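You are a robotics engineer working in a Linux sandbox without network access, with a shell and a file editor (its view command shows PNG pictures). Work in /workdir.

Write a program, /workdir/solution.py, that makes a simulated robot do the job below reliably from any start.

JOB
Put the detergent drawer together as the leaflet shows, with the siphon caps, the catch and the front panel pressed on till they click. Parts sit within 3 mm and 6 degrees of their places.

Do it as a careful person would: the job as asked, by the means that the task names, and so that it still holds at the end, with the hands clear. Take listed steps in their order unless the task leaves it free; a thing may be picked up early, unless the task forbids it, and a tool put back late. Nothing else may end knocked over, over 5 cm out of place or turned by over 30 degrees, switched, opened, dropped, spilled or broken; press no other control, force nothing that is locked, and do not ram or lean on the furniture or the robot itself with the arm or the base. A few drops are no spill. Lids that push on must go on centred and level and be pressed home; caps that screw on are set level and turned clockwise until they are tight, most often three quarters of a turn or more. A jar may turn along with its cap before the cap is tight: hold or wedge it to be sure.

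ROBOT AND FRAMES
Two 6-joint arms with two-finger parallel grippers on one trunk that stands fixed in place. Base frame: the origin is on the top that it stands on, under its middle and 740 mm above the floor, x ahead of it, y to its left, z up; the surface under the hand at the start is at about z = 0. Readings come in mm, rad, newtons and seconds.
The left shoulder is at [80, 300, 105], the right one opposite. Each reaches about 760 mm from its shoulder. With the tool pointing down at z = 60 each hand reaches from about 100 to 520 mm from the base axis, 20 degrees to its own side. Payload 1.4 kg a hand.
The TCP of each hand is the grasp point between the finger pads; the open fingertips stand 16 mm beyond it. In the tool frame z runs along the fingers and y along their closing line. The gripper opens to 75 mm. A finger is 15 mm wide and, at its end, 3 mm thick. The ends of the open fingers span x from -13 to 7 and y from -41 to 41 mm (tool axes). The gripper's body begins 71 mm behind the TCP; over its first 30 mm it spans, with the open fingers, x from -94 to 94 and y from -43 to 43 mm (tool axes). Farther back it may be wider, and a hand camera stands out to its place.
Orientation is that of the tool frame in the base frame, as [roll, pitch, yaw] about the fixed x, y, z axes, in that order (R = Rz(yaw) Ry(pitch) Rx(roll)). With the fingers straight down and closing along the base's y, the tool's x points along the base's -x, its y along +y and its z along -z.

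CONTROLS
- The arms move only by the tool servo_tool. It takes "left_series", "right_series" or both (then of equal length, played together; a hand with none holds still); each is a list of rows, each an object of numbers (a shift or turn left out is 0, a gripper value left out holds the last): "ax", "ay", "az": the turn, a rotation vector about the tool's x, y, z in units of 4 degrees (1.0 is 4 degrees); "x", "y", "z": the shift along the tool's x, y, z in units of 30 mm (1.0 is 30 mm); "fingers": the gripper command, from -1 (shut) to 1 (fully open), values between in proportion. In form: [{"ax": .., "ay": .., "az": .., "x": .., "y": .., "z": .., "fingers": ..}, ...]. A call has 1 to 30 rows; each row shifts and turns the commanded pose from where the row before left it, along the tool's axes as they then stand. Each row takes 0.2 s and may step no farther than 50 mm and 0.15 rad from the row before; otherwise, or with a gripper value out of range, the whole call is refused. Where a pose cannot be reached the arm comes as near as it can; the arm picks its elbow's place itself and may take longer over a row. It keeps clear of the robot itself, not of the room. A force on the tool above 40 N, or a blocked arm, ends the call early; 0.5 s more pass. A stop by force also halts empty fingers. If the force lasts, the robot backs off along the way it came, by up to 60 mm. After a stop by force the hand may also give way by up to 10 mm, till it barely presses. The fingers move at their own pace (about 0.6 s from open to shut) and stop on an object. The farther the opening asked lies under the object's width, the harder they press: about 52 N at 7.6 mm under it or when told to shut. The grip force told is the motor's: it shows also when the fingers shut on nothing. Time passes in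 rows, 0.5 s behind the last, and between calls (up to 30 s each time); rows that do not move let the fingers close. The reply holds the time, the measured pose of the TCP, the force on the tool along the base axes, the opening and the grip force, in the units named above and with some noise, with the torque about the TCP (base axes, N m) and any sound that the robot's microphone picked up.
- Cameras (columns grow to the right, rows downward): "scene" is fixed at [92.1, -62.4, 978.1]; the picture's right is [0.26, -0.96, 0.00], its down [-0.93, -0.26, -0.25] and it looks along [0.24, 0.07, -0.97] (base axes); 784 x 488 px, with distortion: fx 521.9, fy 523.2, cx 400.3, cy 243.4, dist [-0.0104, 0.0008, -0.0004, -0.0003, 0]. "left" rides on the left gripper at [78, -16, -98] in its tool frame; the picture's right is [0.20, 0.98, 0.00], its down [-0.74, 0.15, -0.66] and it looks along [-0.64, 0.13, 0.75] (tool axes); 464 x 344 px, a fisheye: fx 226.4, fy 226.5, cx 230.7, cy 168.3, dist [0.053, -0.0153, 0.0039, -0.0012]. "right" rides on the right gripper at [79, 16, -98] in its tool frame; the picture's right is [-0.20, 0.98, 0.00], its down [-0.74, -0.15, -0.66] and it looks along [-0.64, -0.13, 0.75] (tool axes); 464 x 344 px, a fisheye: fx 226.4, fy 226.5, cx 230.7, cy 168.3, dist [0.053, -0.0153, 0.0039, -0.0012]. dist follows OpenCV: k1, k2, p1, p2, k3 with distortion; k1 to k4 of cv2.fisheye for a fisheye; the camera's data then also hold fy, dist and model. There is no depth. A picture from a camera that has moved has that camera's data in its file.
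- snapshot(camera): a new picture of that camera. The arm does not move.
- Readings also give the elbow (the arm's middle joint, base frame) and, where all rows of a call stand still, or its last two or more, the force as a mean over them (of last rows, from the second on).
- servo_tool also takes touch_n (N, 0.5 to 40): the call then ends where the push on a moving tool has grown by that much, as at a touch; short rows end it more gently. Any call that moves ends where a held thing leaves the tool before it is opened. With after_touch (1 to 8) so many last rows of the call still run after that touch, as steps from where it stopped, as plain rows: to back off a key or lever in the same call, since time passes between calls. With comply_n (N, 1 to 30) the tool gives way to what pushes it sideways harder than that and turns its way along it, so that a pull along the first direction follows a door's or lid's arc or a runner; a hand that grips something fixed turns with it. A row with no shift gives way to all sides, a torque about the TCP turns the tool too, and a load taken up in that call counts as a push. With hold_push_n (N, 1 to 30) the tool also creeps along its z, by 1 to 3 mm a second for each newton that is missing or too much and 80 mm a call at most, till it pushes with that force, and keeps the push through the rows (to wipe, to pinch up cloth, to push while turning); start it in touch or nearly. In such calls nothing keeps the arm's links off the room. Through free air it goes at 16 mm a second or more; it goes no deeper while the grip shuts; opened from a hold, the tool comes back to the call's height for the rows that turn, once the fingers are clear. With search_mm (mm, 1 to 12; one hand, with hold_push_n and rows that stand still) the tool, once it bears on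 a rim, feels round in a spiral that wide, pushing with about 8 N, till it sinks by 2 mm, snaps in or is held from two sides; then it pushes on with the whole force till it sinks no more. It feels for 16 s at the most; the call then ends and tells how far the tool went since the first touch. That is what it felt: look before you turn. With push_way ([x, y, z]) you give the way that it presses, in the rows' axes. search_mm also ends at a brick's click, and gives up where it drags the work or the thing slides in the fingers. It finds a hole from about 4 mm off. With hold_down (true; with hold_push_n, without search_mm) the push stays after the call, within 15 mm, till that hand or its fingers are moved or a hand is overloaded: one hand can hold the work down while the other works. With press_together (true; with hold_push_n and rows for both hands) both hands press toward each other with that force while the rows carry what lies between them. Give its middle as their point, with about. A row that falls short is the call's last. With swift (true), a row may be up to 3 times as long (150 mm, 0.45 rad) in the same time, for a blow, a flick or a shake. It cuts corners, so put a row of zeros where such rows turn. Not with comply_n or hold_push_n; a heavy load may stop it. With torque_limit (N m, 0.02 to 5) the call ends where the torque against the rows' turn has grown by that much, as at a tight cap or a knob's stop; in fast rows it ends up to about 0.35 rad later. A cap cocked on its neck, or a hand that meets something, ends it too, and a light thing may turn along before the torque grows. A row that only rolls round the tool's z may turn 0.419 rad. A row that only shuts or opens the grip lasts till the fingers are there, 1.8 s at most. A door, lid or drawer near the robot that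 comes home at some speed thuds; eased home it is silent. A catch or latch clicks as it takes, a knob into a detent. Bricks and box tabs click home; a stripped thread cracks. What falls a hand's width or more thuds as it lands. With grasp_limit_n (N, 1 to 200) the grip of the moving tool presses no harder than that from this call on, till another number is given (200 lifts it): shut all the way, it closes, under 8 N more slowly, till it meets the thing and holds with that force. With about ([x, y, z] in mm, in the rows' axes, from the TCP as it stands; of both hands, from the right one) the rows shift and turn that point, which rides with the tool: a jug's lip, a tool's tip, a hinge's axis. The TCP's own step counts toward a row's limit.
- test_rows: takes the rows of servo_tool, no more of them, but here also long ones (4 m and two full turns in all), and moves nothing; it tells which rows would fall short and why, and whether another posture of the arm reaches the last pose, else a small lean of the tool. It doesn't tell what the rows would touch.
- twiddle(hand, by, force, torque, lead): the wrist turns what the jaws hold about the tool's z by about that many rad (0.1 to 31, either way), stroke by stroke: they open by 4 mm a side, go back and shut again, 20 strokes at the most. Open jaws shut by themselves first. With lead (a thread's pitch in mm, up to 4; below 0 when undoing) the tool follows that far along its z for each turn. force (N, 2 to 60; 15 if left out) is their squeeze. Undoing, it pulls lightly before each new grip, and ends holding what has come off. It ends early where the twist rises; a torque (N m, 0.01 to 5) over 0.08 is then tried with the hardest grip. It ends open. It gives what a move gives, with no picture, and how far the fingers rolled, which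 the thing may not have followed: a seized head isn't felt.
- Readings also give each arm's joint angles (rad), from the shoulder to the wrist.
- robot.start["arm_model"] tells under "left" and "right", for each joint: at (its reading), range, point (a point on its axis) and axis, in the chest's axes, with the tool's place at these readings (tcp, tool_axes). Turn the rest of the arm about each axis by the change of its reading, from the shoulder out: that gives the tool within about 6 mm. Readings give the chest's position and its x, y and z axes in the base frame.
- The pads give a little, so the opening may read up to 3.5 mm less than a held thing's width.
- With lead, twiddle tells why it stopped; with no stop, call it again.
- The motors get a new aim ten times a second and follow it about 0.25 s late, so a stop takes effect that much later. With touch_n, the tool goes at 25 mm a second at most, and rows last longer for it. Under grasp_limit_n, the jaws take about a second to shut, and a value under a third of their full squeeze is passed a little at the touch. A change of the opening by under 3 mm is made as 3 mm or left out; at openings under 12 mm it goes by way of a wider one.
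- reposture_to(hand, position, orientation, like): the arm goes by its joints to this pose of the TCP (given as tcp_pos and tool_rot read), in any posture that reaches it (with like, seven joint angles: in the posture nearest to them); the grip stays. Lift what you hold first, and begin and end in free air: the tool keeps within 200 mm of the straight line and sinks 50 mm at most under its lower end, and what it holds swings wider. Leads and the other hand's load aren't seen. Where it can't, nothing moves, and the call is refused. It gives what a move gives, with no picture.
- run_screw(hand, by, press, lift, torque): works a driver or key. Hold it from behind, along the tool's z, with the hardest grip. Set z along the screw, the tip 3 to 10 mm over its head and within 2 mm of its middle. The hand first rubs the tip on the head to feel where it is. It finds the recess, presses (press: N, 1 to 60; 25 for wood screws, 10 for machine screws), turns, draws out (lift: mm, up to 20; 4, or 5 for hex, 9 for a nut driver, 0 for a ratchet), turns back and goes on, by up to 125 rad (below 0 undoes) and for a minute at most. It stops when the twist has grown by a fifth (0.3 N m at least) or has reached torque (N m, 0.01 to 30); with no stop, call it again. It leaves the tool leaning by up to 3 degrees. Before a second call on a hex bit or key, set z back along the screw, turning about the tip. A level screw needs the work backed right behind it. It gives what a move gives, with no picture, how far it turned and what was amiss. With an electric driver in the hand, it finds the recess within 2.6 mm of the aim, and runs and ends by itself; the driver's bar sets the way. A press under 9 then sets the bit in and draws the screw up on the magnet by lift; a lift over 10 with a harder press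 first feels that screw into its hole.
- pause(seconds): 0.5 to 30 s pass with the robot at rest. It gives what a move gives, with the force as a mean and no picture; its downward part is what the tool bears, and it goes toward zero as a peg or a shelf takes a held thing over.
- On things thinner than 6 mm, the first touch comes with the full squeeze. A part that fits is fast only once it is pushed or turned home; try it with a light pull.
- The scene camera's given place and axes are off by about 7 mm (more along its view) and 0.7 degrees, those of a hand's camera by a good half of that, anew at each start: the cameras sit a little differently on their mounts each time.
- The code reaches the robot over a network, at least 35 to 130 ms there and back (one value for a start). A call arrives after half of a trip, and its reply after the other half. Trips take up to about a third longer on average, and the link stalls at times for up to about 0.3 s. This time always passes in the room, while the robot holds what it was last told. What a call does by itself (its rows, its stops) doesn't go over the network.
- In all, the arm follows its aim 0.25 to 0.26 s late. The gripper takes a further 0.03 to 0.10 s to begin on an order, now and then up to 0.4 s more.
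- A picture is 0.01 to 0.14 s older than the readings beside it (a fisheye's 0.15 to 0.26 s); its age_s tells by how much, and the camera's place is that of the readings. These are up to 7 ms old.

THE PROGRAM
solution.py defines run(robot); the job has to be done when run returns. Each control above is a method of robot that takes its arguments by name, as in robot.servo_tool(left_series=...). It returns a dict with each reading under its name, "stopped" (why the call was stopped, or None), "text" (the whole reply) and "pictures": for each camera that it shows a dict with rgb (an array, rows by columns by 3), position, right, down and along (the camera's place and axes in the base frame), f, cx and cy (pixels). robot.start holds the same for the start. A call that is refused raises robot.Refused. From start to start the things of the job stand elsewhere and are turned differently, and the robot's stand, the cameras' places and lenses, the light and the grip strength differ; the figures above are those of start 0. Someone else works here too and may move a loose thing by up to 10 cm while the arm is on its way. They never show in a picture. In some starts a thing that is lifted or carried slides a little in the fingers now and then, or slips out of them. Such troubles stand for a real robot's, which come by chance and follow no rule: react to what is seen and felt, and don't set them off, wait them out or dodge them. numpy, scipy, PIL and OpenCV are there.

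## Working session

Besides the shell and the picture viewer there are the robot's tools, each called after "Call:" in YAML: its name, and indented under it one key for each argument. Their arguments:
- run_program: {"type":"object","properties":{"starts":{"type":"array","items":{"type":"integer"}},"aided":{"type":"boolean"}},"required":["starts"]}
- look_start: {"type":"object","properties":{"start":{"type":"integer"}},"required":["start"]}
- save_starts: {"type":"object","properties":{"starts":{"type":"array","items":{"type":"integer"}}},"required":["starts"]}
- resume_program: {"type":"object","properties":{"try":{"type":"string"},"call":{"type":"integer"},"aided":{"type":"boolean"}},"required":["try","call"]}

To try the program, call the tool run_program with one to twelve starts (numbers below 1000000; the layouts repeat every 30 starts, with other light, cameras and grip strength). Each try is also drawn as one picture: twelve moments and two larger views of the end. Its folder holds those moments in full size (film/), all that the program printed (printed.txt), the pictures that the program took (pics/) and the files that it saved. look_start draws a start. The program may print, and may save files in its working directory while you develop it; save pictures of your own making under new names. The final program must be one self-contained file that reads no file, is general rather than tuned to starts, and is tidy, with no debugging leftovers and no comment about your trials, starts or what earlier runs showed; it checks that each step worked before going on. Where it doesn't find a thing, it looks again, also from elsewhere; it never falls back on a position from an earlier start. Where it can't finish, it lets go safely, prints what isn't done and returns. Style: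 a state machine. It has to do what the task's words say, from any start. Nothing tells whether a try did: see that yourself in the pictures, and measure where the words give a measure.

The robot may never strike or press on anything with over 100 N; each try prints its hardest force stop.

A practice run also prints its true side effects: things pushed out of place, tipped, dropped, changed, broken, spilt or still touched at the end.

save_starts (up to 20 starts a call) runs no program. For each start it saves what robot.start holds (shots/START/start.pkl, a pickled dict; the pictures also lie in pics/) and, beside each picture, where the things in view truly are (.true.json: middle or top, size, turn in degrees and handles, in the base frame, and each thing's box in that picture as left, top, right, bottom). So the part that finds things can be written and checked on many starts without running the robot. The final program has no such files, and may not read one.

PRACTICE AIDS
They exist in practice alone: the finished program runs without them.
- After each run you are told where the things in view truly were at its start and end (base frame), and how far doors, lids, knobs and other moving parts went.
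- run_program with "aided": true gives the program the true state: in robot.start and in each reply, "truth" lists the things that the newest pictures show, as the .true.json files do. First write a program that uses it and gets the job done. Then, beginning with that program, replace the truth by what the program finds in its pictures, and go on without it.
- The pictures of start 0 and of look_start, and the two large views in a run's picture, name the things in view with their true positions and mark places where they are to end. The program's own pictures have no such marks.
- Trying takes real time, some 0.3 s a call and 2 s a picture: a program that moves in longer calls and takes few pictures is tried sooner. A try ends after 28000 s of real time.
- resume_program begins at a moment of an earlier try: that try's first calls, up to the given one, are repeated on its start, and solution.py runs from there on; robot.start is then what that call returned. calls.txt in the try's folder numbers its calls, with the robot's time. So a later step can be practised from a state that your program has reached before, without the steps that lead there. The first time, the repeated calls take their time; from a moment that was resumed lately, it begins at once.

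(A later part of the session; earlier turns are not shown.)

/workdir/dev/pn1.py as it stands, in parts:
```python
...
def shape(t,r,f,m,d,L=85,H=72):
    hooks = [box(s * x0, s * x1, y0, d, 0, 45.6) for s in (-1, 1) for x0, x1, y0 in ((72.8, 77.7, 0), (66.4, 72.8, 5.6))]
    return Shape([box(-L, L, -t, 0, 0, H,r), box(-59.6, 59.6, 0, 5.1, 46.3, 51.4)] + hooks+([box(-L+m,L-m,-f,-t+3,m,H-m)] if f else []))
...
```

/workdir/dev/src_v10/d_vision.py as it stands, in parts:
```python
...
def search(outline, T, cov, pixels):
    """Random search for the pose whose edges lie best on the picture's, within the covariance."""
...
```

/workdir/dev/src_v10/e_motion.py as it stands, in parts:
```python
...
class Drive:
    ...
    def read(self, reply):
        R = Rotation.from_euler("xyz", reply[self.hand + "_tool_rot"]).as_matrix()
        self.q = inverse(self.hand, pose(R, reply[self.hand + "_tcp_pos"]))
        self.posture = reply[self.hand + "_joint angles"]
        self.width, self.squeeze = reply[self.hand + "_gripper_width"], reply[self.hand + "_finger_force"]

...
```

View /workdir/view/a.png

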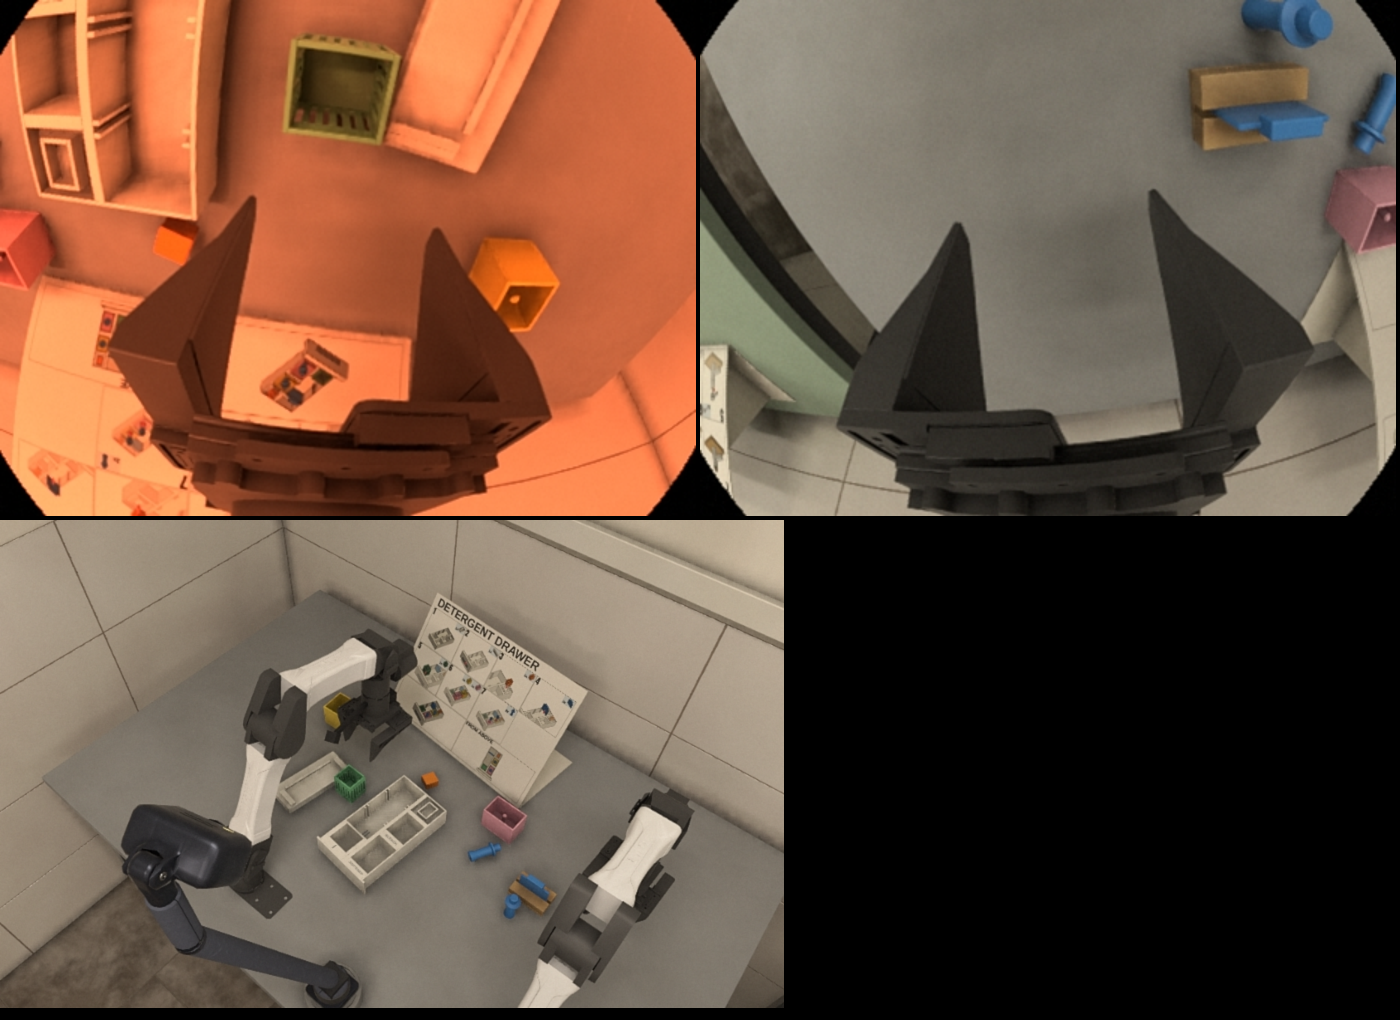

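```bash
cd /workdir; sed -n 1075,1330p solution.py
```

```text
    return A @ (spread(mm, mm / shape.levers / DEG) + np.outer(depth, depth)) @ A.T


def passing(kind):
    """The share of its edges that a thing has to match."""
    return 0.45 if kind in (DRAWER, STAND, PANEL) else 0.5


class World:
    """The things on the table, found and followed in the cameras' pictures."""

    def __init__(self, robot):
        self.robot, self.belief = robot, Belief()
        self.arms = [Arm(robot, hand, self.belief) for hand in HANDS]
        self.arms[0].other, self.arms[1].other = self.arms[::-1]
        self.guise = Frame(self.belief, None, np.eye(4), 0)
        self.overhead = Frame(self.belief, None, View(robot.start["pictures"]["scene"]).told, spread(8, 0.7))
        kinds = {"drawer": DRAWER, "leaflet": LEAFLET, "panel": PANEL, "softener cup": SOFTENER, "bleach cup": BLEACH,
                 "basket": BASKET, "catch": CATCH, "stand": STAND, "gate": GATE, "first cap": CAP, "second cap": CAP}
        self.things = {name: Thing(self.belief, name, kind) for name, kind in kinds.items()}
        self.drawer, self.stand, self.gate = (self.things[name] for name in ("drawer", "stand", "gate"))
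        self.looks = 0
        for arm in self.arms:
            self.view = View(robot.start["pictures"][arm.hand])
            self.see_fingers(arm)

    def known(self, but=None):
        return [t for t in self.things.values() if t.known and t is not but]

    def pinch(self, thing, arm, grasp):
        """Gives a thing to an arm. Its camera will always misjudge it in the same way: that is the thing's guise."""
        thing.pinch(arm, grasp)
        self.guise.put(thing, np.eye(4), misjudgement(thing.kind.shape, thing.within(arm.camera)[0]))

    def load(self, arm):
        """Points on what an arm holds, in the tool's frame."""
        return next((apply(t.pose, t.kind.surface) for t in self.things.values() if t.parent is arm.tool), None)

    def look(self, arm=None, only=None):
        """Takes a picture and brings the belief up to date, on all things or only on the drawer and these.

        Where the drawer doesn't show, the parts that are fitted to it stand in for it.
        """
        name = arm.hand if arm else "scene"
        self.view = View(self.robot.snapshot(camera=name)["pictures"][name])
        self.camera = arm.camera if arm else self.overhead
        self.looks += 1
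        self.see_drawer()
        things = [t for t in self.things.values()
                  if t is not self.drawer and (only is None or t in only or t.fitted and not self.seen(self.drawer))]
        eye = self.camera.world()[:3, 3]
        order = sorted(things, key=lambda t: np.linalg.norm(t.middle() - eye) / t.kind.shape.radius * (1 + 9 * (t.kind is LEAFLET)))
        missed = [t for t in order if t.known and not self.follow(t)]
        for thing in things:
            lost = not thing.known or thing in missed and not self.follow(thing)
            if lost and thing.parent in (None, self.stand) and self.steady():
                self.seek(thing)

    def see_drawer(self):
        """Follows the drawer; where it fits badly, looks for a better fit, turned any way or shifted."""
        drawer = self.drawer
        missed = drawer.known and not self.follow(drawer)
        if not drawer.known or missed or self.seen(drawer) and drawer.score < 0.6:
            self.seek(drawer, 0.7 * drawer.known)
        if missed and not self.seen(drawer):
            self.trail(drawer)

    def seen(self, thing):
        return thing.known and thing.look == self.looks

    def steady(self):
        """Whether the camera's pose beside the drawer is known well."""
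        slopes = self.camera.within(self.drawer)[1][3:]
        return self.drawer.known and np.trace(slopes @ self.belief.cov @ slopes.T) < (2.5 * DEG) ** 2

    def screens(self, thing, place):
        """All that may hide a thing at this pose: shapes, their poses and margins."""
        shapes = [s for arm in self.arms for s in arm.screens(0.3 if thing.parent is arm.tool else 1.5)]
        for other in self.things.values():
            if other.rides_on(thing):
                shapes.append((other.kind.shape, place @ inv(thing.world()) @ other.world(), 0.3))
            elif other.known and other is not thing:
                shapes.append((other.kind.shape, other.world(), 0.3 if thing.rides_on(other) else 0.8))
        return shapes

    def sight(self, thing, T, cov):
        camera = self.camera.world()
        up = unit([0, -0.88, 0.47]) if thing.kind is LEAFLET else (camera @ T)[2, :3] * (thing.kind is not PANEL or not thing.held())
        screens = [(shape, inv(camera) @ place, margin) for shape, place, margin in self.screens(thing, camera @ T)]
        return Sighting(self.view, thing.kind.shape, thing.kind.colour, T, cov, up, screens)

    def sight_at(self, thing, place, perched):
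        """Fits a thing from a guess at its place in the room."""
        kind, guess = thing.kind, inv(self.camera.world()) @ place
        slopes = adjoint(inv(guess)) @ self.camera.motion()
        loose = on_table(place, kind, 20, 4) if kind is LEAFLET else on_table(place, kind, 2 + 0.05 * kind.shape.radius, 6, perched)
        return self.sight(thing, guess, loose + slopes @ self.belief.cov @ slopes.T * (0.05 if self.steady() else 0.5))

    def fuse(self, sighting, frame, camera, shape, suspect):
        """Takes a sighting into the filter. If it is far off, the suspect has slid; without one it is left out."""
        T, slopes = frame.within(camera)
        damping = np.linalg.inv(np.eye(6) + sighting.information @ misjudgement(shape, T) * (0.2 if frame is self.guise else 1))
        information = damping @ sighting.information
        pull = damping @ (sighting.pull + sighting.information @ offset(inv(T) @ sighting.pose))
        if shape is CAP.shape:
            information[5] = information[:, 5] = pull[5] = 0
        expected = information + information @ slopes @ self.belief.cov @ slopes.T @ information
        surprise = pull @ np.linalg.solve(expected + 1e-6 * np.diag(np.diag(expected)) + 1e-9 * np.eye(6), pull)
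        if surprise > 30 and suspect:
            move = offset(inv(T) @ sighting.pose)
            degrees = np.linalg.norm(move[3:]) / DEG * (suspect.kind.shape is shape)
            suspect.unsettle(max(np.linalg.norm(move[:3]), 3), max(degrees, 100 / suspect.kind.shape.radius))
        elif surprise > 60:
            return False
        self.belief.update(slopes, information, pull)
        return True

    def adopt(self, thing, sighting, perched=False):
        """Takes a thing to be where a sighting has it."""
        thing.lay(self.camera.world() @ sighting.pose, 60, 20, perched)
        self.fuse(sighting, thing, self.camera, thing.kind.shape, thing)
        thing.score, thing.look = sighting.score, self.looks

    def see_fingers(self, arm):
        T, slopes = arm.tool.within(arm.camera)
        shape = finger_ends(OPEN + 1.3)
        sighting = Sighting(self.view, shape, DARK, T, slopes @ self.belief.cov @ slopes.T + spread(0.3, 0.01), -EZ)
        if sighting.score > 0.4:
            self.fuse(sighting, arm.tool, arm.camera, shape, None)

    def follow(self, thing):
        """Fits a thing near where it is thought to be; false if the picture should show it there but doesn't.

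        A mere glimpse of the drawer suits too many poses, so it counts only if it fits beyond doubt.
        """
        own = thing.held() and thing.parent is self.camera.parent
        frame, shape = self.guise if own else thing, thing.kind.shape
        T, slopes = frame.within(self.camera)
        distance = np.linalg.norm(apply(T, shape.middle))
        if self.seen(thing) or shape.radius / distance * self.view.focal[0] < 7:
            return True
        cov = slopes @ self.belief.cov @ slopes.T
        if thing is not self.drawer and not thing.held() and not self.steady():
            return True
        sighting = self.sight(thing, T, cov * 1.5 + spread(0.2, 0.2))
        if sighting.length < 40 or sighting.seen < 0.2:
            return True
        sure = 0.28 if thing.held() and thing.kind.colour and not own else 0.58
        if thing is self.drawer:
            doubtful, slide, better = 0.8, thing.slide(10, 3), sighting.score + 0.08
        else:
            doubtful = 0 if thing.fitted or not (thing.parent or thing.handled) else 0.42 if own else 0.7 if thing.parent else 0.8
            slide, better = thing.slide(max(shape.radius / 12, 4), 6), max(sighting.score + 0.12, sure)
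        if sighting.score < doubtful:
            wider = self.sight(thing, T, cov * 1.5 + spread(0.2, 0.2) + slide)
            sighting = wider if wider.score > better and wider.seen > 0.6 * sighting.seen else sighting
        if thing is self.drawer and sighting.seen < 0.3 and sighting.score < doubtful:
            return True
        squarish = thing.kind in (BASKET, BLEACH) and not thing.parent
        if squarish and sighting.score < 0.78 and sighting.seen > 0.5 and self.mistaken(thing, sighting):
            return True
        thing.score = sighting.score
        if thing.fitted:
            suspect = self.drawer if sighting.score > 0.7 else None
        else:
            suspect = thing if sighting.score > sure or not thing.handled else None
        needed = 0.7 if own and thing.kind is PANEL else min(passing(thing.kind), sure)
        if sighting.score > needed and self.fuse(sighting, frame, self.camera, shape, suspect):
            thing.look = self.looks
            thing.confirmed |= self.camera is not self.overhead
        return self.seen(thing) or sighting.seen < (0.3 if thing is self.drawer else 0.4)

    def mistaken(self, thing, sighting):
        """Tries a nearly square thing a quarter turn from a sighting; true if it fits clearly better like that."""
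        turned = self.sight(thing, sighting.pose @ pose(about(EZ, 90)), spread(4, 2))
        better = turned.score > max(sighting.score + 0.1, 0.65)
        if better:
            self.adopt(thing, turned, thing.perched())
        return better

    def trail(self, thing):
        """Looks for a thing by its edges alone, farther and farther round the place where it was."""
        T, slopes = thing.within(self.camera)
        cov = slopes @ self.belief.cov @ slopes.T + on_table(thing.world(), thing.kind, 10, 3)
        best = None
        for shift in sorted(grid(range(-100, 101, 25), range(-100, 101, 25), [0]), key=np.linalg.norm)[1:61]:
            sighting = self.sight(thing, T @ pose(None, shift), cov)
            if sighting.seen > 0.25 and sighting.score > (best.score if best else max(0.55, thing.score + 0.2)):
                best = sighting
                if best.score > 0.7:
                    break
        if best:
            self.adopt(thing, best)

    def face(self, panel):
        """Tells the panel's front from its back by its dark recess; false if the picture leaves that open."""
        T, slopes = panel.within(self.camera)
        facing = T if inv(T)[1, 3] < 0 else T @ ABOUT_FACE
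        dark = recess(self.view, facing)
        place = facing if dark > 0.2 else facing @ ABOUT_FACE
        cov = slopes @ self.belief.cov @ slopes.T + spread([5, 2, 0.3], [0.2, 0.2, 1])
        best = max((self.sight(panel, place @ pose(None, x * EX), cov) for x in (0, -12, 12, -24, 24)), key=lambda fit: fit.support)
        blank = dark < 0.14 and self.seen(panel) and best.seen > 0.85 and unit(inv(facing)[:3, 3])[1] < -0.45
        told = best.score > 0.5 and (dark > 0.25 or blank)
        if told:
            self.adopt(panel, best, panel.perched())
        return told

    def uncovered(self, thing):
        """The pixels in which a thing may be sought: not the robot's, the leaflet's, or those of its like."""
        view, camera = self.view, self.camera.world()
        uv = np.stack(np.meshgrid(*[np.arange(1.5, n, 4) for n in view.light.shape[::-1]]), -1)
        rays = view.rays(uv).reshape(-1, 3) @ camera[:3, :3].T
        ends = camera[:3, 3] + rays * (camera[2, 3] / np.maximum(-rays[:, 2], 0.05))[:, None]
        free = np.ones(len(ends), bool)
        covers = [s for arm in self.arms for s in arm.screens(3)]
        covers += [(t.kind.shape.hull, t.world(), 8 if t.kind is LEAFLET else 3) for t in self.known(thing)
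                   if (t.kind.colour == thing.kind.colour or t.kind is LEAFLET) and not t.rides_on(thing)]
        for shape, T, margin in covers:
            free &= ~shape.hides(apply(inv(T), camera[:3, 3]), apply(inv(T), ends), margin)
        free = cv2.resize(free.reshape(uv.shape[:2]).astype(np.float32), view.light.shape[::-1]) > 0.5
        if thing.kind.colour in (BROWN, None):
            free &= cv2.dilate(view.share(BLUE), np.ones((3, 3), np.uint8)) < 0.5
        return (free * view.usable).astype(np.float32)

    def ground(self, uv, height):
        """Where the rays through pixels meet a level."""
        camera = self.camera.world()
        rays = self.view.rays(uv) @ camera[:3, :3].T
        return camera[:3, 3] + rays * ((camera[2, 3] - height) / np.maximum(-rays[..., 2], 0.05))[..., None]

    def seeds(self, kind, share):
        """Places on the table where the picture has much of a colour."""
        if kind is LEAFLET:
            return grid(range(430, 680, 60), range(-420, 321, 60), [0])
        rows, columns = np.nonzero(cv2.erode((share > 0.5).astype(np.uint8), np.ones((3, 3), np.uint8)))
        places = self.ground(np.c_[columns, rows], kind.shape.middle[2]) * [1, 1, 0]
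        front, side = (560, 560) if kind is DRAWER else (680, 760)
        places = places[(places[:, 0] > -20) & (places[:, 0] < front) & (np.abs(places[:, 1]) < side)]
        seeds = []
        while len(places) > 8 and len(seeds) < 12:
            near = np.linalg.norm(places[::len(places) // 100 + 1, None, :2] - places[:, :2], axis=2) < kind.shape.radius * 0.8
            seeds.append(places[near[near.sum(1).argmax()]].mean(0))
            places = places[np.linalg.norm(places - seeds[-1], axis=1) > kind.shape.radius * 0.8]
        return seeds

    def perches(self, kind, seeds):
        """Places in, on and against the drawer and the stand that the camera could take for these on the table."""
        eye = self.camera.world()[:3, 3] - kind.shape.middle[2] * EZ
        levels = grid([self.drawer], (FLOOR, RIM / 2, RIM)) + grid([self.stand], (10, 21))
        places = [(under, seed + (eye - seed) * level / eye[2]) for seed in seeds for under, level in levels if under.known]
        return [p for under, p in places if under.kind.shape.hull.distance(apply(inv(under.world()), p)) < 15]

    def propped(self, thing, T):
        """Whether a thing at this pose has another one to lean on."""
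        return any(t.kind.shape.hull.distance(apply(inv(t.world()) @ T, thing.kind.surface)).min() < 10 for t in self.known(thing))
```

Call:
save_starts:
  starts: [315]

```text
shots/315: start.pkl, pics/000_scene.true.json, pics/000_right.true.json, pics/000_left.true.json
```

```bash
cd /workdir; sed -n 425,520p solution.py; ls shots | wc -l; ls runs | wc -l
```

```text
    shape = uv.shape[:-1] + image.shape[2:]
    if uv.size == 0:
        return np.zeros(shape)
    return cv2.remap(image, uv.astype(np.float32).reshape(len(uv), -1, 2), None, how).reshape(shape)


class View:
    """A picture with its lens, split into brightness and colour."""

    def __init__(self, picture):
        self.rgb = picture["rgb"]
        self.focal = np.array([picture["f"], picture["fy"]])
        self.centre = np.array([picture["cx"], picture["cy"]])
        self.dist = picture["dist"]
        self.fisheye = picture["model"] == "fisheye"
        left, _, right = np.linalg.svd(np.array([picture["right"], picture["down"], picture["along"]]).T)
        self.told = pose(left @ right, picture["position"])
        image = blur(self.rgb.astype(np.float32), 0.6)
        self.light = image.mean(-1)
        shares = image / np.maximum(self.light, 1)[..., None]
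        plain = (self.light > 60) & (self.light < 220) & (np.ptp(shares, axis=-1) < 0.4)
        self.level = np.median(self.light[plain])
        red, green, blue = (image / np.median(shares[plain], axis=0)).transpose(2, 0, 1)
        self.chroma = blur(np.dstack([red - (green + blue) / 2, (green - blue) * 0.866]), 0.5)
        self.strength = np.linalg.norm(self.chroma, axis=-1) / (self.light + 12)
        self.hue = np.arctan2(self.chroma[..., 1], self.chroma[..., 0]) / DEG
        self.usable = np.zeros(self.light.shape, np.uint8)
        self.usable[3:-3, 3:-3] = 1
        if self.fisheye:
            rows, columns = np.indices(self.light.shape)
            self.usable[np.hypot(columns - self.centre[0], rows - self.centre[1]) > 261] = 0
        self.slopes = {}

    def lens(self, slant):
        """Distance from the picture's middle, in focal lengths, of rays at these angles."""
        d = self.dist
        if self.fisheye:
            t = np.minimum(slant * slant, 2.2)
            return slant * (1 + t * (d[0] + t * (d[1] + t * (d[2] + t * d[3]))))
        radius = np.tan(np.minimum(slant, 1.2))
        t = np.minimum(radius * radius, 2)
        return radius * (1 + t * (d[0] + t * d[1]))

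    def project(self, points):
        across = np.hypot(points[..., 0], points[..., 1]) + 1e-9
        scale = self.lens(np.arctan2(across, points[..., 2])) / across
        return points[..., :2] * scale[..., None] * self.focal + self.centre

    def rays(self, uv):
        flat = (uv - self.centre) / self.focal
        radius = np.linalg.norm(flat, axis=-1, keepdims=True) + 1e-9
        slants = np.linspace(0, 1.2, 400)
        slant = np.interp(radius, self.lens(slants), slants)
        return np.concatenate([flat / radius * np.sin(slant), np.cos(slant)], axis=-1)

    def shows(self, uv):
        return sample(self.usable, uv[:, None], cv2.INTER_NEAREST)[:, 0] > 0

    def over_table(self, image):
        """An image less its usual value on the table."""
        uv = self.project(apply(inv(self.told), TABLE))
        uv = uv[self.shows(uv) & (sample(self.light, uv[:, None])[:, 0] > 0.4 * self.level)]
        return image - np.median(sample(image, uv[:, None]) if len(uv) > 30 else image)

    def share(self, colour):
        """For each pixel, from 0 to 1, how surely it has this colour."""
        if colour is None:
            cream = blur((self.chroma.sum(-1) * 0.7 / (self.light + 12)).astype(np.float32), 1) / 0.08
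            white = np.minimum(self.over_table(cream), 0.7) + self.over_table(np.log(self.light + 10))
            plain = cv2.erode((self.strength < 0.24).astype(np.uint8), np.ones((3, 3), np.uint8))
            return (np.clip(white * 4 - 0.6, 0, 1) * plain).astype(np.float32)
        hue, strength = colour
        off = np.abs((self.hue - hue + 180) % 360 - 180)
        width = 11 if 15 < hue < 60 else 24
        return (np.clip(self.strength / strength * 3.5 - 1.2, 0, 1) * np.clip((width - off) / 4, 0, 1)).astype(np.float32)

    def signals(self, colour):
        """Two images to find edges in: brightness, and what sets this colour off from the rest."""
        if colour in (None, DARK):
            return np.dstack([self.light, -self.light])
        way = np.array([np.cos(colour[0] * DEG), np.sin(colour[0] * DEG)], np.float32)
        return np.dstack([self.light, self.chroma @ way / colour[1] * 0.6]).astype(np.float32)

    def slope(self, colour, sigma):
        """Gradients of both signals after blurring, against the brightness around."""
        if (colour, sigma) not in self.slopes:
            image = blur(self.signals(colour), sigma)
            gradient = np.stack([cv2.Sobel(image, -1, 1, 0), cv2.Sobel(image, -1, 0, 1)], -1) * sigma / 8
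            self.slopes[colour, sigma] = (gradient / (image[..., :1, None] + 20)).reshape(*self.light.shape, 4)
        return self.slopes[colour, sigma]


class Outline:
    """The edges of a shape that a camera sees, each with the side that should be the brighter one.

    Light comes from the way that is up; where that is zero, or close under a wall, either side may be the brighter one.
31
197
```

```bash
cd /workdir; cat > dev/casts.py <<'EOF'
import glob,re,numpy as np
from PIL import Image
seen={}
for p in glob.glob('shots/*/pics/000_*.png')+glob.glob('runs/*/pics/000_*.png'):
    m=re.search(r'(?:shots/|_start)(\d+)/pics/000_(\w+)\.png',p)
    if m and m.group(2) in('left','right','scene'): seen.setdefault((int(m.group(1)),m.group(2)),p)
rows=[]
for (s,c),p in sorted(seen.items()):
    a=np.asarray(Image.open(p).convert('RGB')).astype(float)
    h,w=a.shape[:2]
    b=a[:h*6//10,w//6:5*w//6].reshape(-1,3) if c!='scene' else a.reshape(-1,3)
    b=b[b.sum(1)>60]
    rows.append((s,c,np.median(b[:,1]),np.median(np.log((b[:,0]+1)/(b[:,1]+1))),np.median(np.log((b[:,2]+1)/(b[:,1]+1))),(a.max(2)>=253).mean()))
print(len({r[0] for r in rows}),'starts')
for cam in('scene','hand'):
    R=[r for r in rows if (r[1]=='scene')==(cam=='scene')]
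    v=np.array([r[2:] for r in R])
    print(cam,'pct 0,1,10,50,90,99,100'); print(np.round(np.percentile(v,[0,1,10,50,90,99,100],axis=0).T,2))
    d=np.hypot(v[:,1]-np.median(v[:,1]),v[:,2]-np.median(v[:,2]))
    for i in np.argsort(-d)[:8]: print('  ',R[i][0],R[i][1],np.round(v[i],2))
EOF
python3 dev/casts.py
```

```text
150 starts
scene pct 0,1,10,50,90,99,100
[[ 9.1000e+01  1.0249e+02  1.1000e+02  1.2900e+02  1.5410e+02  1.7351e+02
   2.0800e+02]
 [-6.0000e-02 -4.0000e-02 -0.0000e+00  4.0000e-02  9.0000e-02  1.3000e-01
   1.4000e-01]
 [-2.2000e-01 -1.6000e-01 -1.3000e-01 -8.0000e-02 -4.0000e-02 -1.0000e-02
   1.0000e-02]
 [ 0.0000e+00  0.0000e+00  0.0000e+00  0.0000e+00  2.0000e-02  1.1000e-01
   1.7000e-01]]
   245 scene [ 1.26e+02  9.00e-02 -2.20e-01  0.00e+00]
   196 scene [ 1.38e+02 -4.00e-02  1.00e-02  0.00e+00]
   10 scene [ 1.44e+02  1.40e-01 -1.60e-01  2.00e-02]
   309 scene [ 1.29e+02 -6.00e-02 -3.00e-02  0.00e+00]
   186 scene [108.     0.14  -0.15   0.  ]
   193 scene [ 1.35e+02 -5.00e-02 -1.00e-02  1.00e-02]
   8 scene [129.     0.13  -0.15   0.  ]
   199 scene [ 1.68e+02 -2.00e-02 -1.00e-02  1.00e-02]
hand pct 0,1,10,50,90,99,100
[[ 7.3000e+01  7.9000e+01  9.3000e+01  1.1200e+02  1.3610e+02  1.5301e+02
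   1.5700e+02]
 [-1.0000e-01 -5.0000e-02 -1.0000e-02  4.0000e-02  8.0000e-02  1.2000e-01
   6.8000e-01]
 [-5.1000e-01 -1.7000e-01 -1.2000e-01 -8.0000e-02 -3.0000e-02  0.0000e+00
   9.0000e-02]
 [ 0.0000e+00  0.0000e+00  0.0000e+00  0.0000e+00  0.0000e+00  6.0000e-02
   2.3000e-01]]
   315 left [93.    0.68 -0.51  0.23]
   243 right [ 1.19e+02  1.90e-01 -1.60e-01  1.00e-02]
   173 right [1.31e+02 3.00e-02 9.00e-02 0.00e+00]
   1 right [ 1.18e+02  1.10e-01 -2.00e-01  0.00e+00]
   189 left [ 1.09e+02 -1.00e-01 -3.00e-02  0.00e+00]
   305 left [ 1.04e+02 -6.00e-02  0.00e+00  0.00e+00]
   180 left [ 1.05e+02 -7.00e-02 -2.00e-02  0.00e+00]
   243 left [110.     0.13  -0.14   0.  ]
```

```bash
cd /workdir; sed -n 1765,1900p solution.py; grep -n "^[A-Z_, ]* = .*# hue\|^BLUE\|^ORANGE\|^PINK\|^YELLOW\|^GREEN\|^BROWN\|^DARK\|^TABLE\|^BLOOM" solution.py; grep -n "\.rgb\|\.level\|\.light\|\.chroma\|\.strength\|\.hue" solution.py | cut -c1-170
```

```text
# down beside the drawer's plate, nudges that from the front, slips in behind it, and takes the drawer along till both fit.
HOOKING = [(12, -4, RIM + HOVER, 8, 0), (12, -4, 33, 8, 0), (12, 2, 33, 8, 0), (1.5, 5, 33, 8, 0), (-7, 9, 33, 8, 2),
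           (-9.5, 11, 35, 0, 2.8), (-9.5, 11, 22, 0, 2.8)]


class Job:
    """The state machine: each state is a method that returns the next one."""

    def __init__(self, robot):
        self.world, self.rng = World(robot), np.random.default_rng(0)
        self.steps, self.undone = list(STEPS), []
        self.step = self.part = self.host = self.arm = self.helper = self.halted = self.interrupted = self.berth = None
        self.plans = self.taps = self.pushes = self.halts = 0

    def run(self):
        state = self.survey
        while state and self.halts < MOST_HALTS + 10:
            try:
                state = state()
            except Exception as trouble:
                print("halted:", trouble)
                self.halted = trouble.arm if isinstance(trouble, Halted) else self.arm or self.world.arms[0]
                self.interrupted, self.halts = state, self.halts + 1
                state = self.recover if self.halts < MOST_HALTS else self.abandon
        for name in self.undone + [step.part for step in self.steps]:
            print("not done:", name)

    # -- moves that the states share

    def travel(self, arm, goal, width=None):
        """Takes an arm to a posture, over all that is in the way; false if there is no way."""
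        if not arm.aim_known:
            arm.reset_aim()
        path = route(Room(self.world), arm, goal, OPEN if self.world.load(arm) is None else round(arm.width), self.rng)
        if path is not None:
            arm.follow(path, width, 6)
        return path is not None

    def park(self, arm):
        """Takes an arm out of the way; true if it has moved."""
        return np.abs(arm.q - ASIDE).max() > 0.1 and self.travel(arm, ASIDE, 0)

    def go_over(self, tool, width):
        """Takes the working hand high above a tool pose; false if there is no way."""
        arm, held = self.arm, self.part.held()
        self.park(arm.other)
        return self.travel(arm, ladder(Room(self.world), arm, tool, width)[-1], None if held else width)

    def descend(self, tool, width):
        """Comes down briskly from high above a tool pose."""
        above = ladder(Room(self.world), self.arm, tool, width)
        self.arm.follow(above[::-2] + above[:1], None if self.part.held() else width, 1)

    def rise(self, arm):
        arm.follow(ladder(Room(self.world), arm, arm.tool.world(), round(arm.width))[1:])

    def shun(self, tool, weight=3):
        """Makes later plans keep away from the posture for a tool pose."""
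        self.arm.shunned.append((self.arm.joints_for(tool), weight))

    def view(self, arms, points, distances=(200, 300), judge=lambda rays: rays[:, 2]):
        """Brings the camera of one of these arms to see the points; returns that arm, or None."""
        room = Room(self.world)
        views = [(cost, q, arm) for arm in arms for cost, q in viewpoints(room, arm, points, distances, self.rng, judge)]
        viewer = next((arm for _, q, arm in sorted(views, key=lambda view: view[0]) if self.travel(arm, q, 0)), None)
        if viewer is None and len(arms) > 1 and any([self.park(arm) for arm in arms]):
            return self.view(arms, points, distances, judge)
        return viewer

    def look_closely(self, thing):
        self.world.look(self.view(self.world.arms, apply(thing.world(), thing.kind.surface)))

    def around(self, point):
        return [t for t in self.world.things.values() if t is self.part or np.linalg.norm((t.middle() - point)[:2]) < 150 + t.kind.shape.radius]

    def come_down(self, goal, height, watched, tolerance, helper=None):
        """Brings the tool to this height over its goal, looking and correcting; false if the goal moves or is missed."""
        arm, first = self.arm, goal()
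        run_up = arm.run_up(shifted(first, height * EZ))
        for extra in (2.5 * (arm.gain > 0.7), 0, 0, 0):
            arm.approach(arm.joints_for(shifted(goal(), (height + extra) * EZ)), run_up)
            for camera in (arm, helper) if helper else (arm,):
                self.world.look(camera, watched)
            if not self.part.known or np.linalg.norm(goal()[:3, 3] - first[:3, 3]) > 12 or self.part.held() and not self.holds():
                return False
            if self.beside(goal()) < tolerance:
                return True
        return self.beside(goal()) < 3

    def beside(self, goal):
        """How far the fingertips, or the foot of what they hold, are from being straight over their goal."""
        corners = self.part.kind.shape.hull.corners
        points = apply(self.part.pose, corners[corners[:, 2] < 1]) if self.part.held() else tip_points(20)[::8]
        return np.linalg.norm((apply(self.arm.tool.world(), points) - apply(goal, points))[:, :2], axis=1).max()

    def glide(self, start, end, pace):
        """Moves the tool along the line between two poses, by so many mm a row."""
        move = offset(inv(start) @ end)
        shares = np.linspace(0, 1, int(np.linalg.norm(move * [1, 1, 1, 120, 120, 120]) / pace) + 2)[1:]
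        self.arm.glide(self.arm.joints_for(np.array([start @ nudge(move * share) for share in shares])))

    def sink(self, goal, height, pace):
        """Lowers the tool to this height over its goal; returns the height that it gets to."""
        self.glide(shifted(goal, self.height_over(goal) * EZ), shifted(goal, height * EZ), pace)
        return self.height_over(goal)

    def height_over(self, goal):
        return apply(self.arm.tool.world(), PAD)[2] - apply(goal, PAD)[2]

    def bear_down(self, point, most):
        """Pushes straight down with this point of the tool, harder and harder up to so many newtons, until it clicks."""
        arm = self.arm
        rest, tool = arm.aim, arm.tool.world()
        per_newton = arm.bending(point, -tool[2, :3]) + 0.1 * (arm.joints_for(shifted(tool, -EZ)) - arm.q)
        force = 0
        while force < most and not arm.clicked:
            force, before = min(max(force + 4.5, 8), most), force
            arm.play([rest + f * per_newton for f in ((before + force) / 2, force)])
        arm.play([rest + f * per_newton for f in np.linspace(force, 0, 4)[1:]])

    def opening(self, tool):
        """The widest useful opening that fits at a tool pose, or None."""
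        room, q, place = Room(self.world, self.part), self.arm.joints_for(tool), self.part.world()
        gaps = {width: room.near_gap(self.arm, q, width) for width in np.minimum(self.width + np.array([20, 14, 10, 7]), OPEN)
                if width < self.width + 8 or not catches(self.part.kind, inv(place) @ tool, width, place[2, :3], 1.5)}
        return next((width for width, gap in gaps.items() if gap > min(max(gaps.values()) - 0.1, 0) and gap > -2), None)

    def holds(self):
        return self.arm.width > max(self.width - 5.5, 0.8)

    def place(self):
        """Where the part is to be left."""
        return self.host.world() @ self.seat if self.final else self.leave.place

    def tool_at_part(self):
        return self.part.world() @ self.grasp
326:PINK, YELLOW, GREEN, BLUE, ORANGE, BROWN = (-16, 0.27), (48.5, 0.68), (137, 0.33), (-146, 0.6), (26.5, 0.82), (33.5, 0.38)
414:DARK = "dark"
415:BLOOM = 0.26  # pixels by which a lit face seems to overhang its edge
416:TABLE = np.array(grid(range(120, 521, 20), range(-500, 501, 20), [0]))
435:        self.rgb = picture["rgb"]
442:        image = blur(self.rgb.astype(np.float32), 0.6)
443:        self.light = image.mean(-1)
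444:        shares = image / np.maximum(self.light, 1)[..., None]
445:        plain = (self.light > 60) & (self.light < 220) & (np.ptp(shares, axis=-1) < 0.4)
446:        self.level = np.median(self.light[plain])
448:        self.chroma = blur(np.dstack([red - (green + blue) / 2, (green - blue) * 0.866]), 0.5)
449:        self.strength = np.linalg.norm(self.chroma, axis=-1) / (self.light + 12)
450:        self.hue = np.arctan2(self.chroma[..., 1], self.chroma[..., 0]) / DEG
451:        self.usable = np.zeros(self.light.shape, np.uint8)
454:            rows, columns = np.indices(self.light.shape)
486:        uv = uv[self.shows(uv) & (sample(self.light, uv[:, None])[:, 0] > 0.4 * self.level)]
492:            cream = blur((self.chroma.sum(-1) * 0.7 / (self.light + 12)).astype(np.float32), 1) / 0.08
493:            white = np.minimum(self.over_table(cream), 0.7) + self.over_table(np.log(self.light + 10))
494:            plain = cv2.erode((self.strength < 0.24).astype(np.uint8), np.ones((3, 3), np.uint8))
497:        off = np.abs((self.hue - hue + 180) % 360 - 180)
499:        return (np.clip(self.strength / strength * 3.5 - 1.2, 0, 1) * np.clip((width - off) / 4, 0, 1)).astype(np.float32)
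504:            return np.dstack([self.light, -self.light])
506:        return np.dstack([self.light, self.chroma @ way / colour[1] * 0.6]).astype(np.float32)
513:            self.slopes[colour, sigma] = (gradient / (image[..., :1, None] + 20)).reshape(*self.light.shape, 4)
568:        profile = profile[np.arange(len(profile)), :, self.channel] * 120 / self.view.level
684:    light = cv2.blur(np.log(sample(view.light, view.project(apply(T, places))) + 5), (9, 5))
1286:        uv = np.stack(np.meshgrid(*[np.arange(1.5, n, 4) for n in view.light.shape[::-1]]), -1)
1295:        free = cv2.resize(free.reshape(uv.shape[:2]).astype(np.float32), view.light.shape[::-1]) > 0.5
```

```bash
cd /workdir; python3 - <<'EOF'
from PIL import Image
import numpy as np, json
d='/workdir/runs/035_start315/pics/'
L=np.asarray(Image.open(d+'000_left.png').convert('RGB')).astype(float)
R=np.asarray(Image.open(d+'000_right.png').convert('RGB')).astype(float)
def at(a,x,y,off=0):
    x=int((x-off)/1.5);y=int(y/1.5); return np.round(a[y-1:y+2,x-1:x+2].mean((0,1)))
for n,x,y in [('table',340,250),('table2',600,150),('finger',200,300),('finger2',460,330),('body',330,450),('drawer rim',190,205),('drawer floor',150,120),('panel',480,60),('panel rim',440,150),('leaflet',240,370),('catch',175,245),('catch2',165,235),('yellow',505,260),('yellow2',485,285),('pink',15,235),('pink2',35,250),('green',340,48),('green in',345,90),('wall',620,450)]:
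    print(n,at(L,x,y))
print()
for n,x,y in [('table',1050,250),('finger',940,320),('pink',1370,190),('pink2',1345,215),('blue',1290,128),('brown',1230,85),('leaflet',1380,300)]:
    print(n,at(R,x,y,700))
print(open(d+'000_left.json').read())
EOF
```

```text
table [185.  93.  56.]
table2 [208. 105.  65.]
finger [102.  48.  27.]
finger2 [83. 38. 20.]
body [84. 39. 22.]
drawer rim [240. 127.  74.]
drawer floor [254. 136.  81.]
panel [255. 154.  93.]
panel rim [255. 150.  90.]
leaflet [255. 166. 100.]
catch [255. 106.  24.]
catch2 [255. 103.  23.]
yellow [237. 103.  22.]
yellow2 [211.  91.  19.]
pink [254. 107.  75.]
pink2 [184.  63.  40.]
green [183. 143.  71.]
green in [90. 66. 28.]
wall [246. 126.  75.]

table [109. 105.  93.]
finger [34. 31. 26.]
pink [149. 101. 102.]
pink2 [125.  84.  83.]
blue [ 64. 112. 155.]
brown [136. 106.  70.]
leaflet [184. 171. 149.]
{"position": [319.1, 277.8, 215.1], "right": [-0.2075, 0.9781, -0.0138], "down": [0.7395, 0.1662, 0.6522], "along": [0.6403, 0.1251, -0.7579], "f": 226.4, "cx": 230.7, "cy": 168.3, "fy": 226.5, "dist": [0.053, -0.0153, 0.0039, -0.0012], "model": "fisheye", "age_s": 0.173}
```

Call:
save_starts:
  starts: [1000,1001,1002,1003,1004,1005,1006,1007,1008,1009,1010,1011,1012,1013,1014,1015,1016,1017,1018,1019]

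```text
shots/1000: start.pkl, pics/000_scene.true.json, pics/000_right.true.json, pics/000_left.true.json
shots/1001: start.pkl, pics/000_scene.true.json, pics/000_right.true.json, pics/000_left.true.json
shots/1002: start.pkl, pics/000_scene.true.json, pics/000_right.true.json, pics/000_left.true.json
shots/1003: start.pkl, pics/000_scene.true.json, pics/000_right.true.json, pics/000_left.true.json
shots/1004: start.pkl, pics/000_scene.true.json, pics/000_right.true.json, pics/000_left.true.json
shots/1005: start.pkl, pics/000_scene.true.json, pics/000_right.true.json, pics/000_left.true.json
shots/1006: start.pkl, pics/000_scene.true.json, pics/000_right.true.json, pics/000_left.true.json
shots/1007: start.pkl, pics/000_scene.true.json, pics/000_right.true.json, pics/000_left.true.json
shots/1008: start.pkl, pics/000_scene.true.json, pics/000_right.true.json, pics/000_left.true.json
shots/1009: start.pkl, pics/000_scene.true.json, pics/000_right.true.json, pics/000_left.true.json
shots/1010: start.pkl, pics/000_scene.true.json, pics/000_right.true.json, pics/000_left.true.json
shots/1011: start.pkl, pics/000_scene.true.json, pics/000_right.true.json, pics/000_left.true.json
shots/1012: start.pkl, pics/000_scene.true.json, pics/000_right.true.json, pics/000_left.true.json
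shots/1013: start.pkl, pics/000_scene.true.json, pics/000_right.true.json, pics/000_left.true.json
shots/1014: start.pkl, pics/000_scene.true.json, pics/000_right.true.json, pics/000_left.true.json
shots/1015: start.pkl, pics/000_scene.true.json, pics/000_right.true.json, pics/000_left.true.json
shots/1016: start.pkl, pics/000_scene.true.json, pics/000_right.true.json, pics/000_left.true.json
shots/1017: start.pkl, pics/000_scene.true.json, pics/000_right.true.json, pics/000_left.true.json
shots/1018: start.pkl, pics/000_scene.true.json, pics/000_right.true.json, pics/000_left.true.json
shots/1019: start.pkl, pics/000_scene.true.json, pics/000_right.true.json, pics/000_left.true.json
```

Call:
save_starts:
  starts: [1020,1021,1022,1023,1024,1025,1026,1027,1028,1029,1030,1031,1032,1033,1034,1035,1036,1037,1038,1039]

```text
shots/1020: start.pkl, pics/000_scene.true.json, pics/000_right.true.json, pics/000_left.true.json
shots/1021: start.pkl, pics/000_scene.true.json, pics/000_right.true.json, pics/000_left.true.json
shots/1022: start.pkl, pics/000_scene.true.json, pics/000_right.true.json, pics/000_left.true.json
shots/1023: start.pkl, pics/000_scene.true.json, pics/000_right.true.json, pics/000_left.true.json
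shots/1024: start.pkl, pics/000_scene.true.json, pics/000_right.true.json, pics/000_left.true.json
shots/1025: start.pkl, pics/000_scene.true.json, pics/000_right.true.json, pics/000_left.true.json
shots/1026: start.pkl, pics/000_scene.true.json, pics/000_right.true.json, pics/000_left.true.json
shots/1027: start.pkl, pics/000_scene.true.json, pics/000_right.true.json, pics/000_left.true.json
shots/1028: start.pkl, pics/000_scene.true.json, pics/000_right.true.json, pics/000_left.true.json
shots/1029: start.pkl, pics/000_scene.true.json, pics/000_right.true.json, pics/000_left.true.json
shots/1030: start.pkl, pics/000_scene.true.json, pics/000_right.true.json, pics/000_left.true.json
shots/1031: start.pkl, pics/000_scene.true.json, pics/000_right.true.json, pics/000_left.true.json
shots/1032: start.pkl, pics/000_scene.true.json, pics/000_right.true.json, pics/000_left.true.json
shots/1033: start.pkl, pics/000_scene.true.json, pics/000_right.true.json, pics/000_left.true.json
shots/1034: start.pkl, pics/000_scene.true.json, pics/000_right.true.json, pics/000_left.true.json
shots/1035: start.pkl, pics/000_scene.true.json, pics/000_right.true.json, pics/000_left.true.json
shots/1036: start.pkl, pics/000_scene.true.json, pics/000_right.true.json, pics/000_left.true.json
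shots/1037: start.pkl, pics/000_scene.true.json, pics/000_right.true.json, pics/000_left.true.json
shots/1038: start.pkl, pics/000_scene.true.json, pics/000_right.true.json, pics/000_left.true.json
shots/1039: start.pkl, pics/000_scene.true.json, pics/000_right.true.json, pics/000_left.true.json
```

Call:
save_starts:
  starts: [1040,1041,1042,1043,1044,1045,1046,1047,1048,1049,1050,1051,1052,1053,1054,1055,1056,1057,1058,1059]

```text
shots/1040: start.pkl, pics/000_scene.true.json, pics/000_right.true.json, pics/000_left.true.json
shots/1041: start.pkl, pics/000_scene.true.json, pics/000_right.true.json, pics/000_left.true.json
shots/1042: start.pkl, pics/000_scene.true.json, pics/000_right.true.json, pics/000_left.true.json
shots/1043: start.pkl, pics/000_scene.true.json, pics/000_right.true.json, pics/000_left.true.json
shots/1044: start.pkl, pics/000_scene.true.json, pics/000_right.true.json, pics/000_left.true.json
shots/1045: start.pkl, pics/000_scene.true.json, pics/000_right.true.json, pics/000_left.true.json
shots/1046: start.pkl, pics/000_scene.true.json, pics/000_right.true.json, pics/000_left.true.json
shots/1047: start.pkl, pics/000_scene.true.json, pics/000_right.true.json, pics/000_left.true.json
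shots/1048: start.pkl, pics/000_scene.true.json, pics/000_right.true.json, pics/000_left.true.json
shots/1049: start.pkl, pics/000_scene.true.json, pics/000_right.true.json, pics/000_left.true.json
shots/1050: start.pkl, pics/000_scene.true.json, pics/000_right.true.json, pics/000_left.true.json
shots/1051: start.pkl, pics/000_scene.true.json, pics/000_right.true.json, pics/000_left.true.json
shots/1052: start.pkl, pics/000_scene.true.json, pics/000_right.true.json, pics/000_left.true.json
shots/1053: start.pkl, pics/000_scene.true.json, pics/000_right.true.json, pics/000_left.true.json
shots/1054: start.pkl, pics/000_scene.true.json, pics/000_right.true.json, pics/000_left.true.json
shots/1055: start.pkl, pics/000_scene.true.json, pics/000_right.true.json, pics/000_left.true.json
shots/1056: start.pkl, pics/000_scene.true.json, pics/000_right.true.json, pics/000_left.true.json
shots/1057: start.pkl, pics/000_scene.true.json, pics/000_right.true.json, pics/000_left.true.json
shots/1058: start.pkl, pics/000_scene.true.json, pics/000_right.true.json, pics/000_left.true.json
shots/1059: start.pkl, pics/000_scene.true.json, pics/000_right.true.json, pics/000_left.true.json
```

Call:
save_starts:
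  starts: [1060,1061,1062,1063,1064,1065,1066,1067,1068,1069,1070,1071,1072,1073,1074,1075,1076,1077,1078,1079]

```text
shots/1060: start.pkl, pics/000_scene.true.json, pics/000_right.true.json, pics/000_left.true.json
shots/1061: start.pkl, pics/000_scene.true.json, pics/000_right.true.json, pics/000_left.true.json
shots/1062: start.pkl, pics/000_scene.true.json, pics/000_right.true.json, pics/000_left.true.json
shots/1063: start.pkl, pics/000_scene.true.json, pics/000_right.true.json, pics/000_left.true.json
shots/1064: start.pkl, pics/000_scene.true.json, pics/000_right.true.json, pics/000_left.true.json
shots/1065: start.pkl, pics/000_scene.true.json, pics/000_right.true.json, pics/000_left.true.json
shots/1066: start.pkl, pics/000_scene.true.json, pics/000_right.true.json, pics/000_left.true.json
shots/1067: start.pkl, pics/000_scene.true.json, pics/000_right.true.json, pics/000_left.true.json
shots/1068: start.pkl, pics/000_scene.true.json, pics/000_right.true.json, pics/000_left.true.json
shots/1069: start.pkl, pics/000_scene.true.json, pics/000_right.true.json, pics/000_left.true.json
shots/1070: start.pkl, pics/000_scene.true.json, pics/000_right.true.json, pics/000_left.true.json
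shots/1071: start.pkl, pics/000_scene.true.json, pics/000_right.true.json, pics/000_left.true.json
shots/1072: start.pkl, pics/000_scene.true.json, pics/000_right.true.json, pics/000_left.true.json
shots/1073: start.pkl, pics/000_scene.true.json, pics/000_right.true.json, pics/000_left.true.json
shots/1074: start.pkl, pics/000_scene.true.json, pics/000_right.true.json, pics/000_left.true.json
shots/1075: start.pkl, pics/000_scene.true.json, pics/000_right.true.json, pics/000_left.true.json
shots/1076: start.pkl, pics/000_scene.true.json, pics/000_right.true.json, pics/000_left.true.json
shots/1077: start.pkl, pics/000_scene.true.json, pics/000_right.true.json, pics/000_left.true.json
shots/1078: start.pkl, pics/000_scene.true.json, pics/000_right.true.json, pics/000_left.true.json
shots/1079: start.pkl, pics/000_scene.true.json, pics/000_right.true.json, pics/000_left.true.json
```

Call:
save_starts:
  starts: [1080,1081,1082,1083,1084,1085,1086,1087,1088,1089,1090,1091,1092,1093,1094,1095,1096,1097,1098,1099]

```text
shots/1080: start.pkl, pics/000_scene.true.json, pics/000_right.true.json, pics/000_left.true.json
shots/1081: start.pkl, pics/000_scene.true.json, pics/000_right.true.json, pics/000_left.true.json
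shots/1082: start.pkl, pics/000_scene.true.json, pics/000_right.true.json, pics/000_left.true.json
shots/1083: start.pkl, pics/000_scene.true.json, pics/000_right.true.json, pics/000_left.true.json
shots/1084: start.pkl, pics/000_scene.true.json, pics/000_right.true.json, pics/000_left.true.json
shots/1085: start.pkl, pics/000_scene.true.json, pics/000_right.true.json, pics/000_left.true.json
shots/1086: start.pkl, pics/000_scene.true.json, pics/000_right.true.json, pics/000_left.true.json
shots/1087: start.pkl, pics/000_scene.true.json, pics/000_right.true.json, pics/000_left.true.json
shots/1088: start.pkl, pics/000_scene.true.json, pics/000_right.true.json, pics/000_left.true.json
shots/1089: start.pkl, pics/000_scene.true.json, pics/000_right.true.json, pics/000_left.true.json
shots/1090: start.pkl, pics/000_scene.true.json, pics/000_right.true.json, pics/000_left.true.json
shots/1091: start.pkl, pics/000_scene.true.json, pics/000_right.true.json, pics/000_left.true.json
shots/1092: start.pkl, pics/000_scene.true.json, pics/000_right.true.json, pics/000_left.true.json
shots/1093: start.pkl, pics/000_scene.true.json, pics/000_right.true.json, pics/000_left.true.json
shots/1094: start.pkl, pics/000_scene.true.json, pics/000_right.true.json, pics/000_left.true.json
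shots/1095: start.pkl, pics/000_scene.true.json, pics/000_right.true.json, pics/000_left.true.json
shots/1096: start.pkl, pics/000_scene.true.json, pics/000_right.true.json, pics/000_left.true.json
shots/1097: start.pkl, pics/000_scene.true.json, pics/000_right.true.json, pics/000_left.true.json
shots/1098: start.pkl, pics/000_scene.true.json, pics/000_right.true.json, pics/000_left.true.json
shots/1099: start.pkl, pics/000_scene.true.json, pics/000_right.true.json, pics/000_left.true.json
```

Call:
save_starts:
  starts: [1100,1101,1102,1103,1104,1105,1106,1107,1108,1109,1110,1111,1112,1113,1114,1115,1116,1117,1118,1119]

```text
shots/1100: start.pkl, pics/000_scene.true.json, pics/000_right.true.json, pics/000_left.true.json
shots/1101: start.pkl, pics/000_scene.true.json, pics/000_right.true.json, pics/000_left.true.json
shots/1102: start.pkl, pics/000_scene.true.json, pics/000_right.true.json, pics/000_left.true.json
shots/1103: start.pkl, pics/000_scene.true.json, pics/000_right.true.json, pics/000_left.true.json
shots/1104: start.pkl, pics/000_scene.true.json, pics/000_right.true.json, pics/000_left.true.json
shots/1105: start.pkl, pics/000_scene.true.json, pics/000_right.true.json, pics/000_left.true.json
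shots/1106: start.pkl, pics/000_scene.true.json, pics/000_right.true.json, pics/000_left.true.json
shots/1107: start.pkl, pics/000_scene.true.json, pics/000_right.true.json, pics/000_left.true.json
shots/1108: start.pkl, pics/000_scene.true.json, pics/000_right.true.json, pics/000_left.true.json
shots/1109: start.pkl, pics/000_scene.true.json, pics/000_right.true.json, pics/000_left.true.json
shots/1110: start.pkl, pics/000_scene.true.json, pics/000_right.true.json, pics/000_left.true.json
shots/1111: start.pkl, pics/000_scene.true.json, pics/000_right.true.json, pics/000_left.true.json
shots/1112: start.pkl, pics/000_scene.true.json, pics/000_right.true.json, pics/000_left.true.json
shots/1113: start.pkl, pics/000_scene.true.json, pics/000_right.true.json, pics/000_left.true.json
shots/1114: start.pkl, pics/000_scene.true.json, pics/000_right.true.json, pics/000_left.true.json
shots/1115: start.pkl, pics/000_scene.true.json, pics/000_right.true.json, pics/000_left.true.json
shots/1116: start.pkl, pics/000_scene.true.json, pics/000_right.true.json, pics/000_left.true.json
shots/1117: start.pkl, pics/000_scene.true.json, pics/000_right.true.json, pics/000_left.true.json
shots/1118: start.pkl, pics/000_scene.true.json, pics/000_right.true.json, pics/000_left.true.json
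shots/1119: start.pkl, pics/000_scene.true.json, pics/000_right.true.json, pics/000_left.true.json
```

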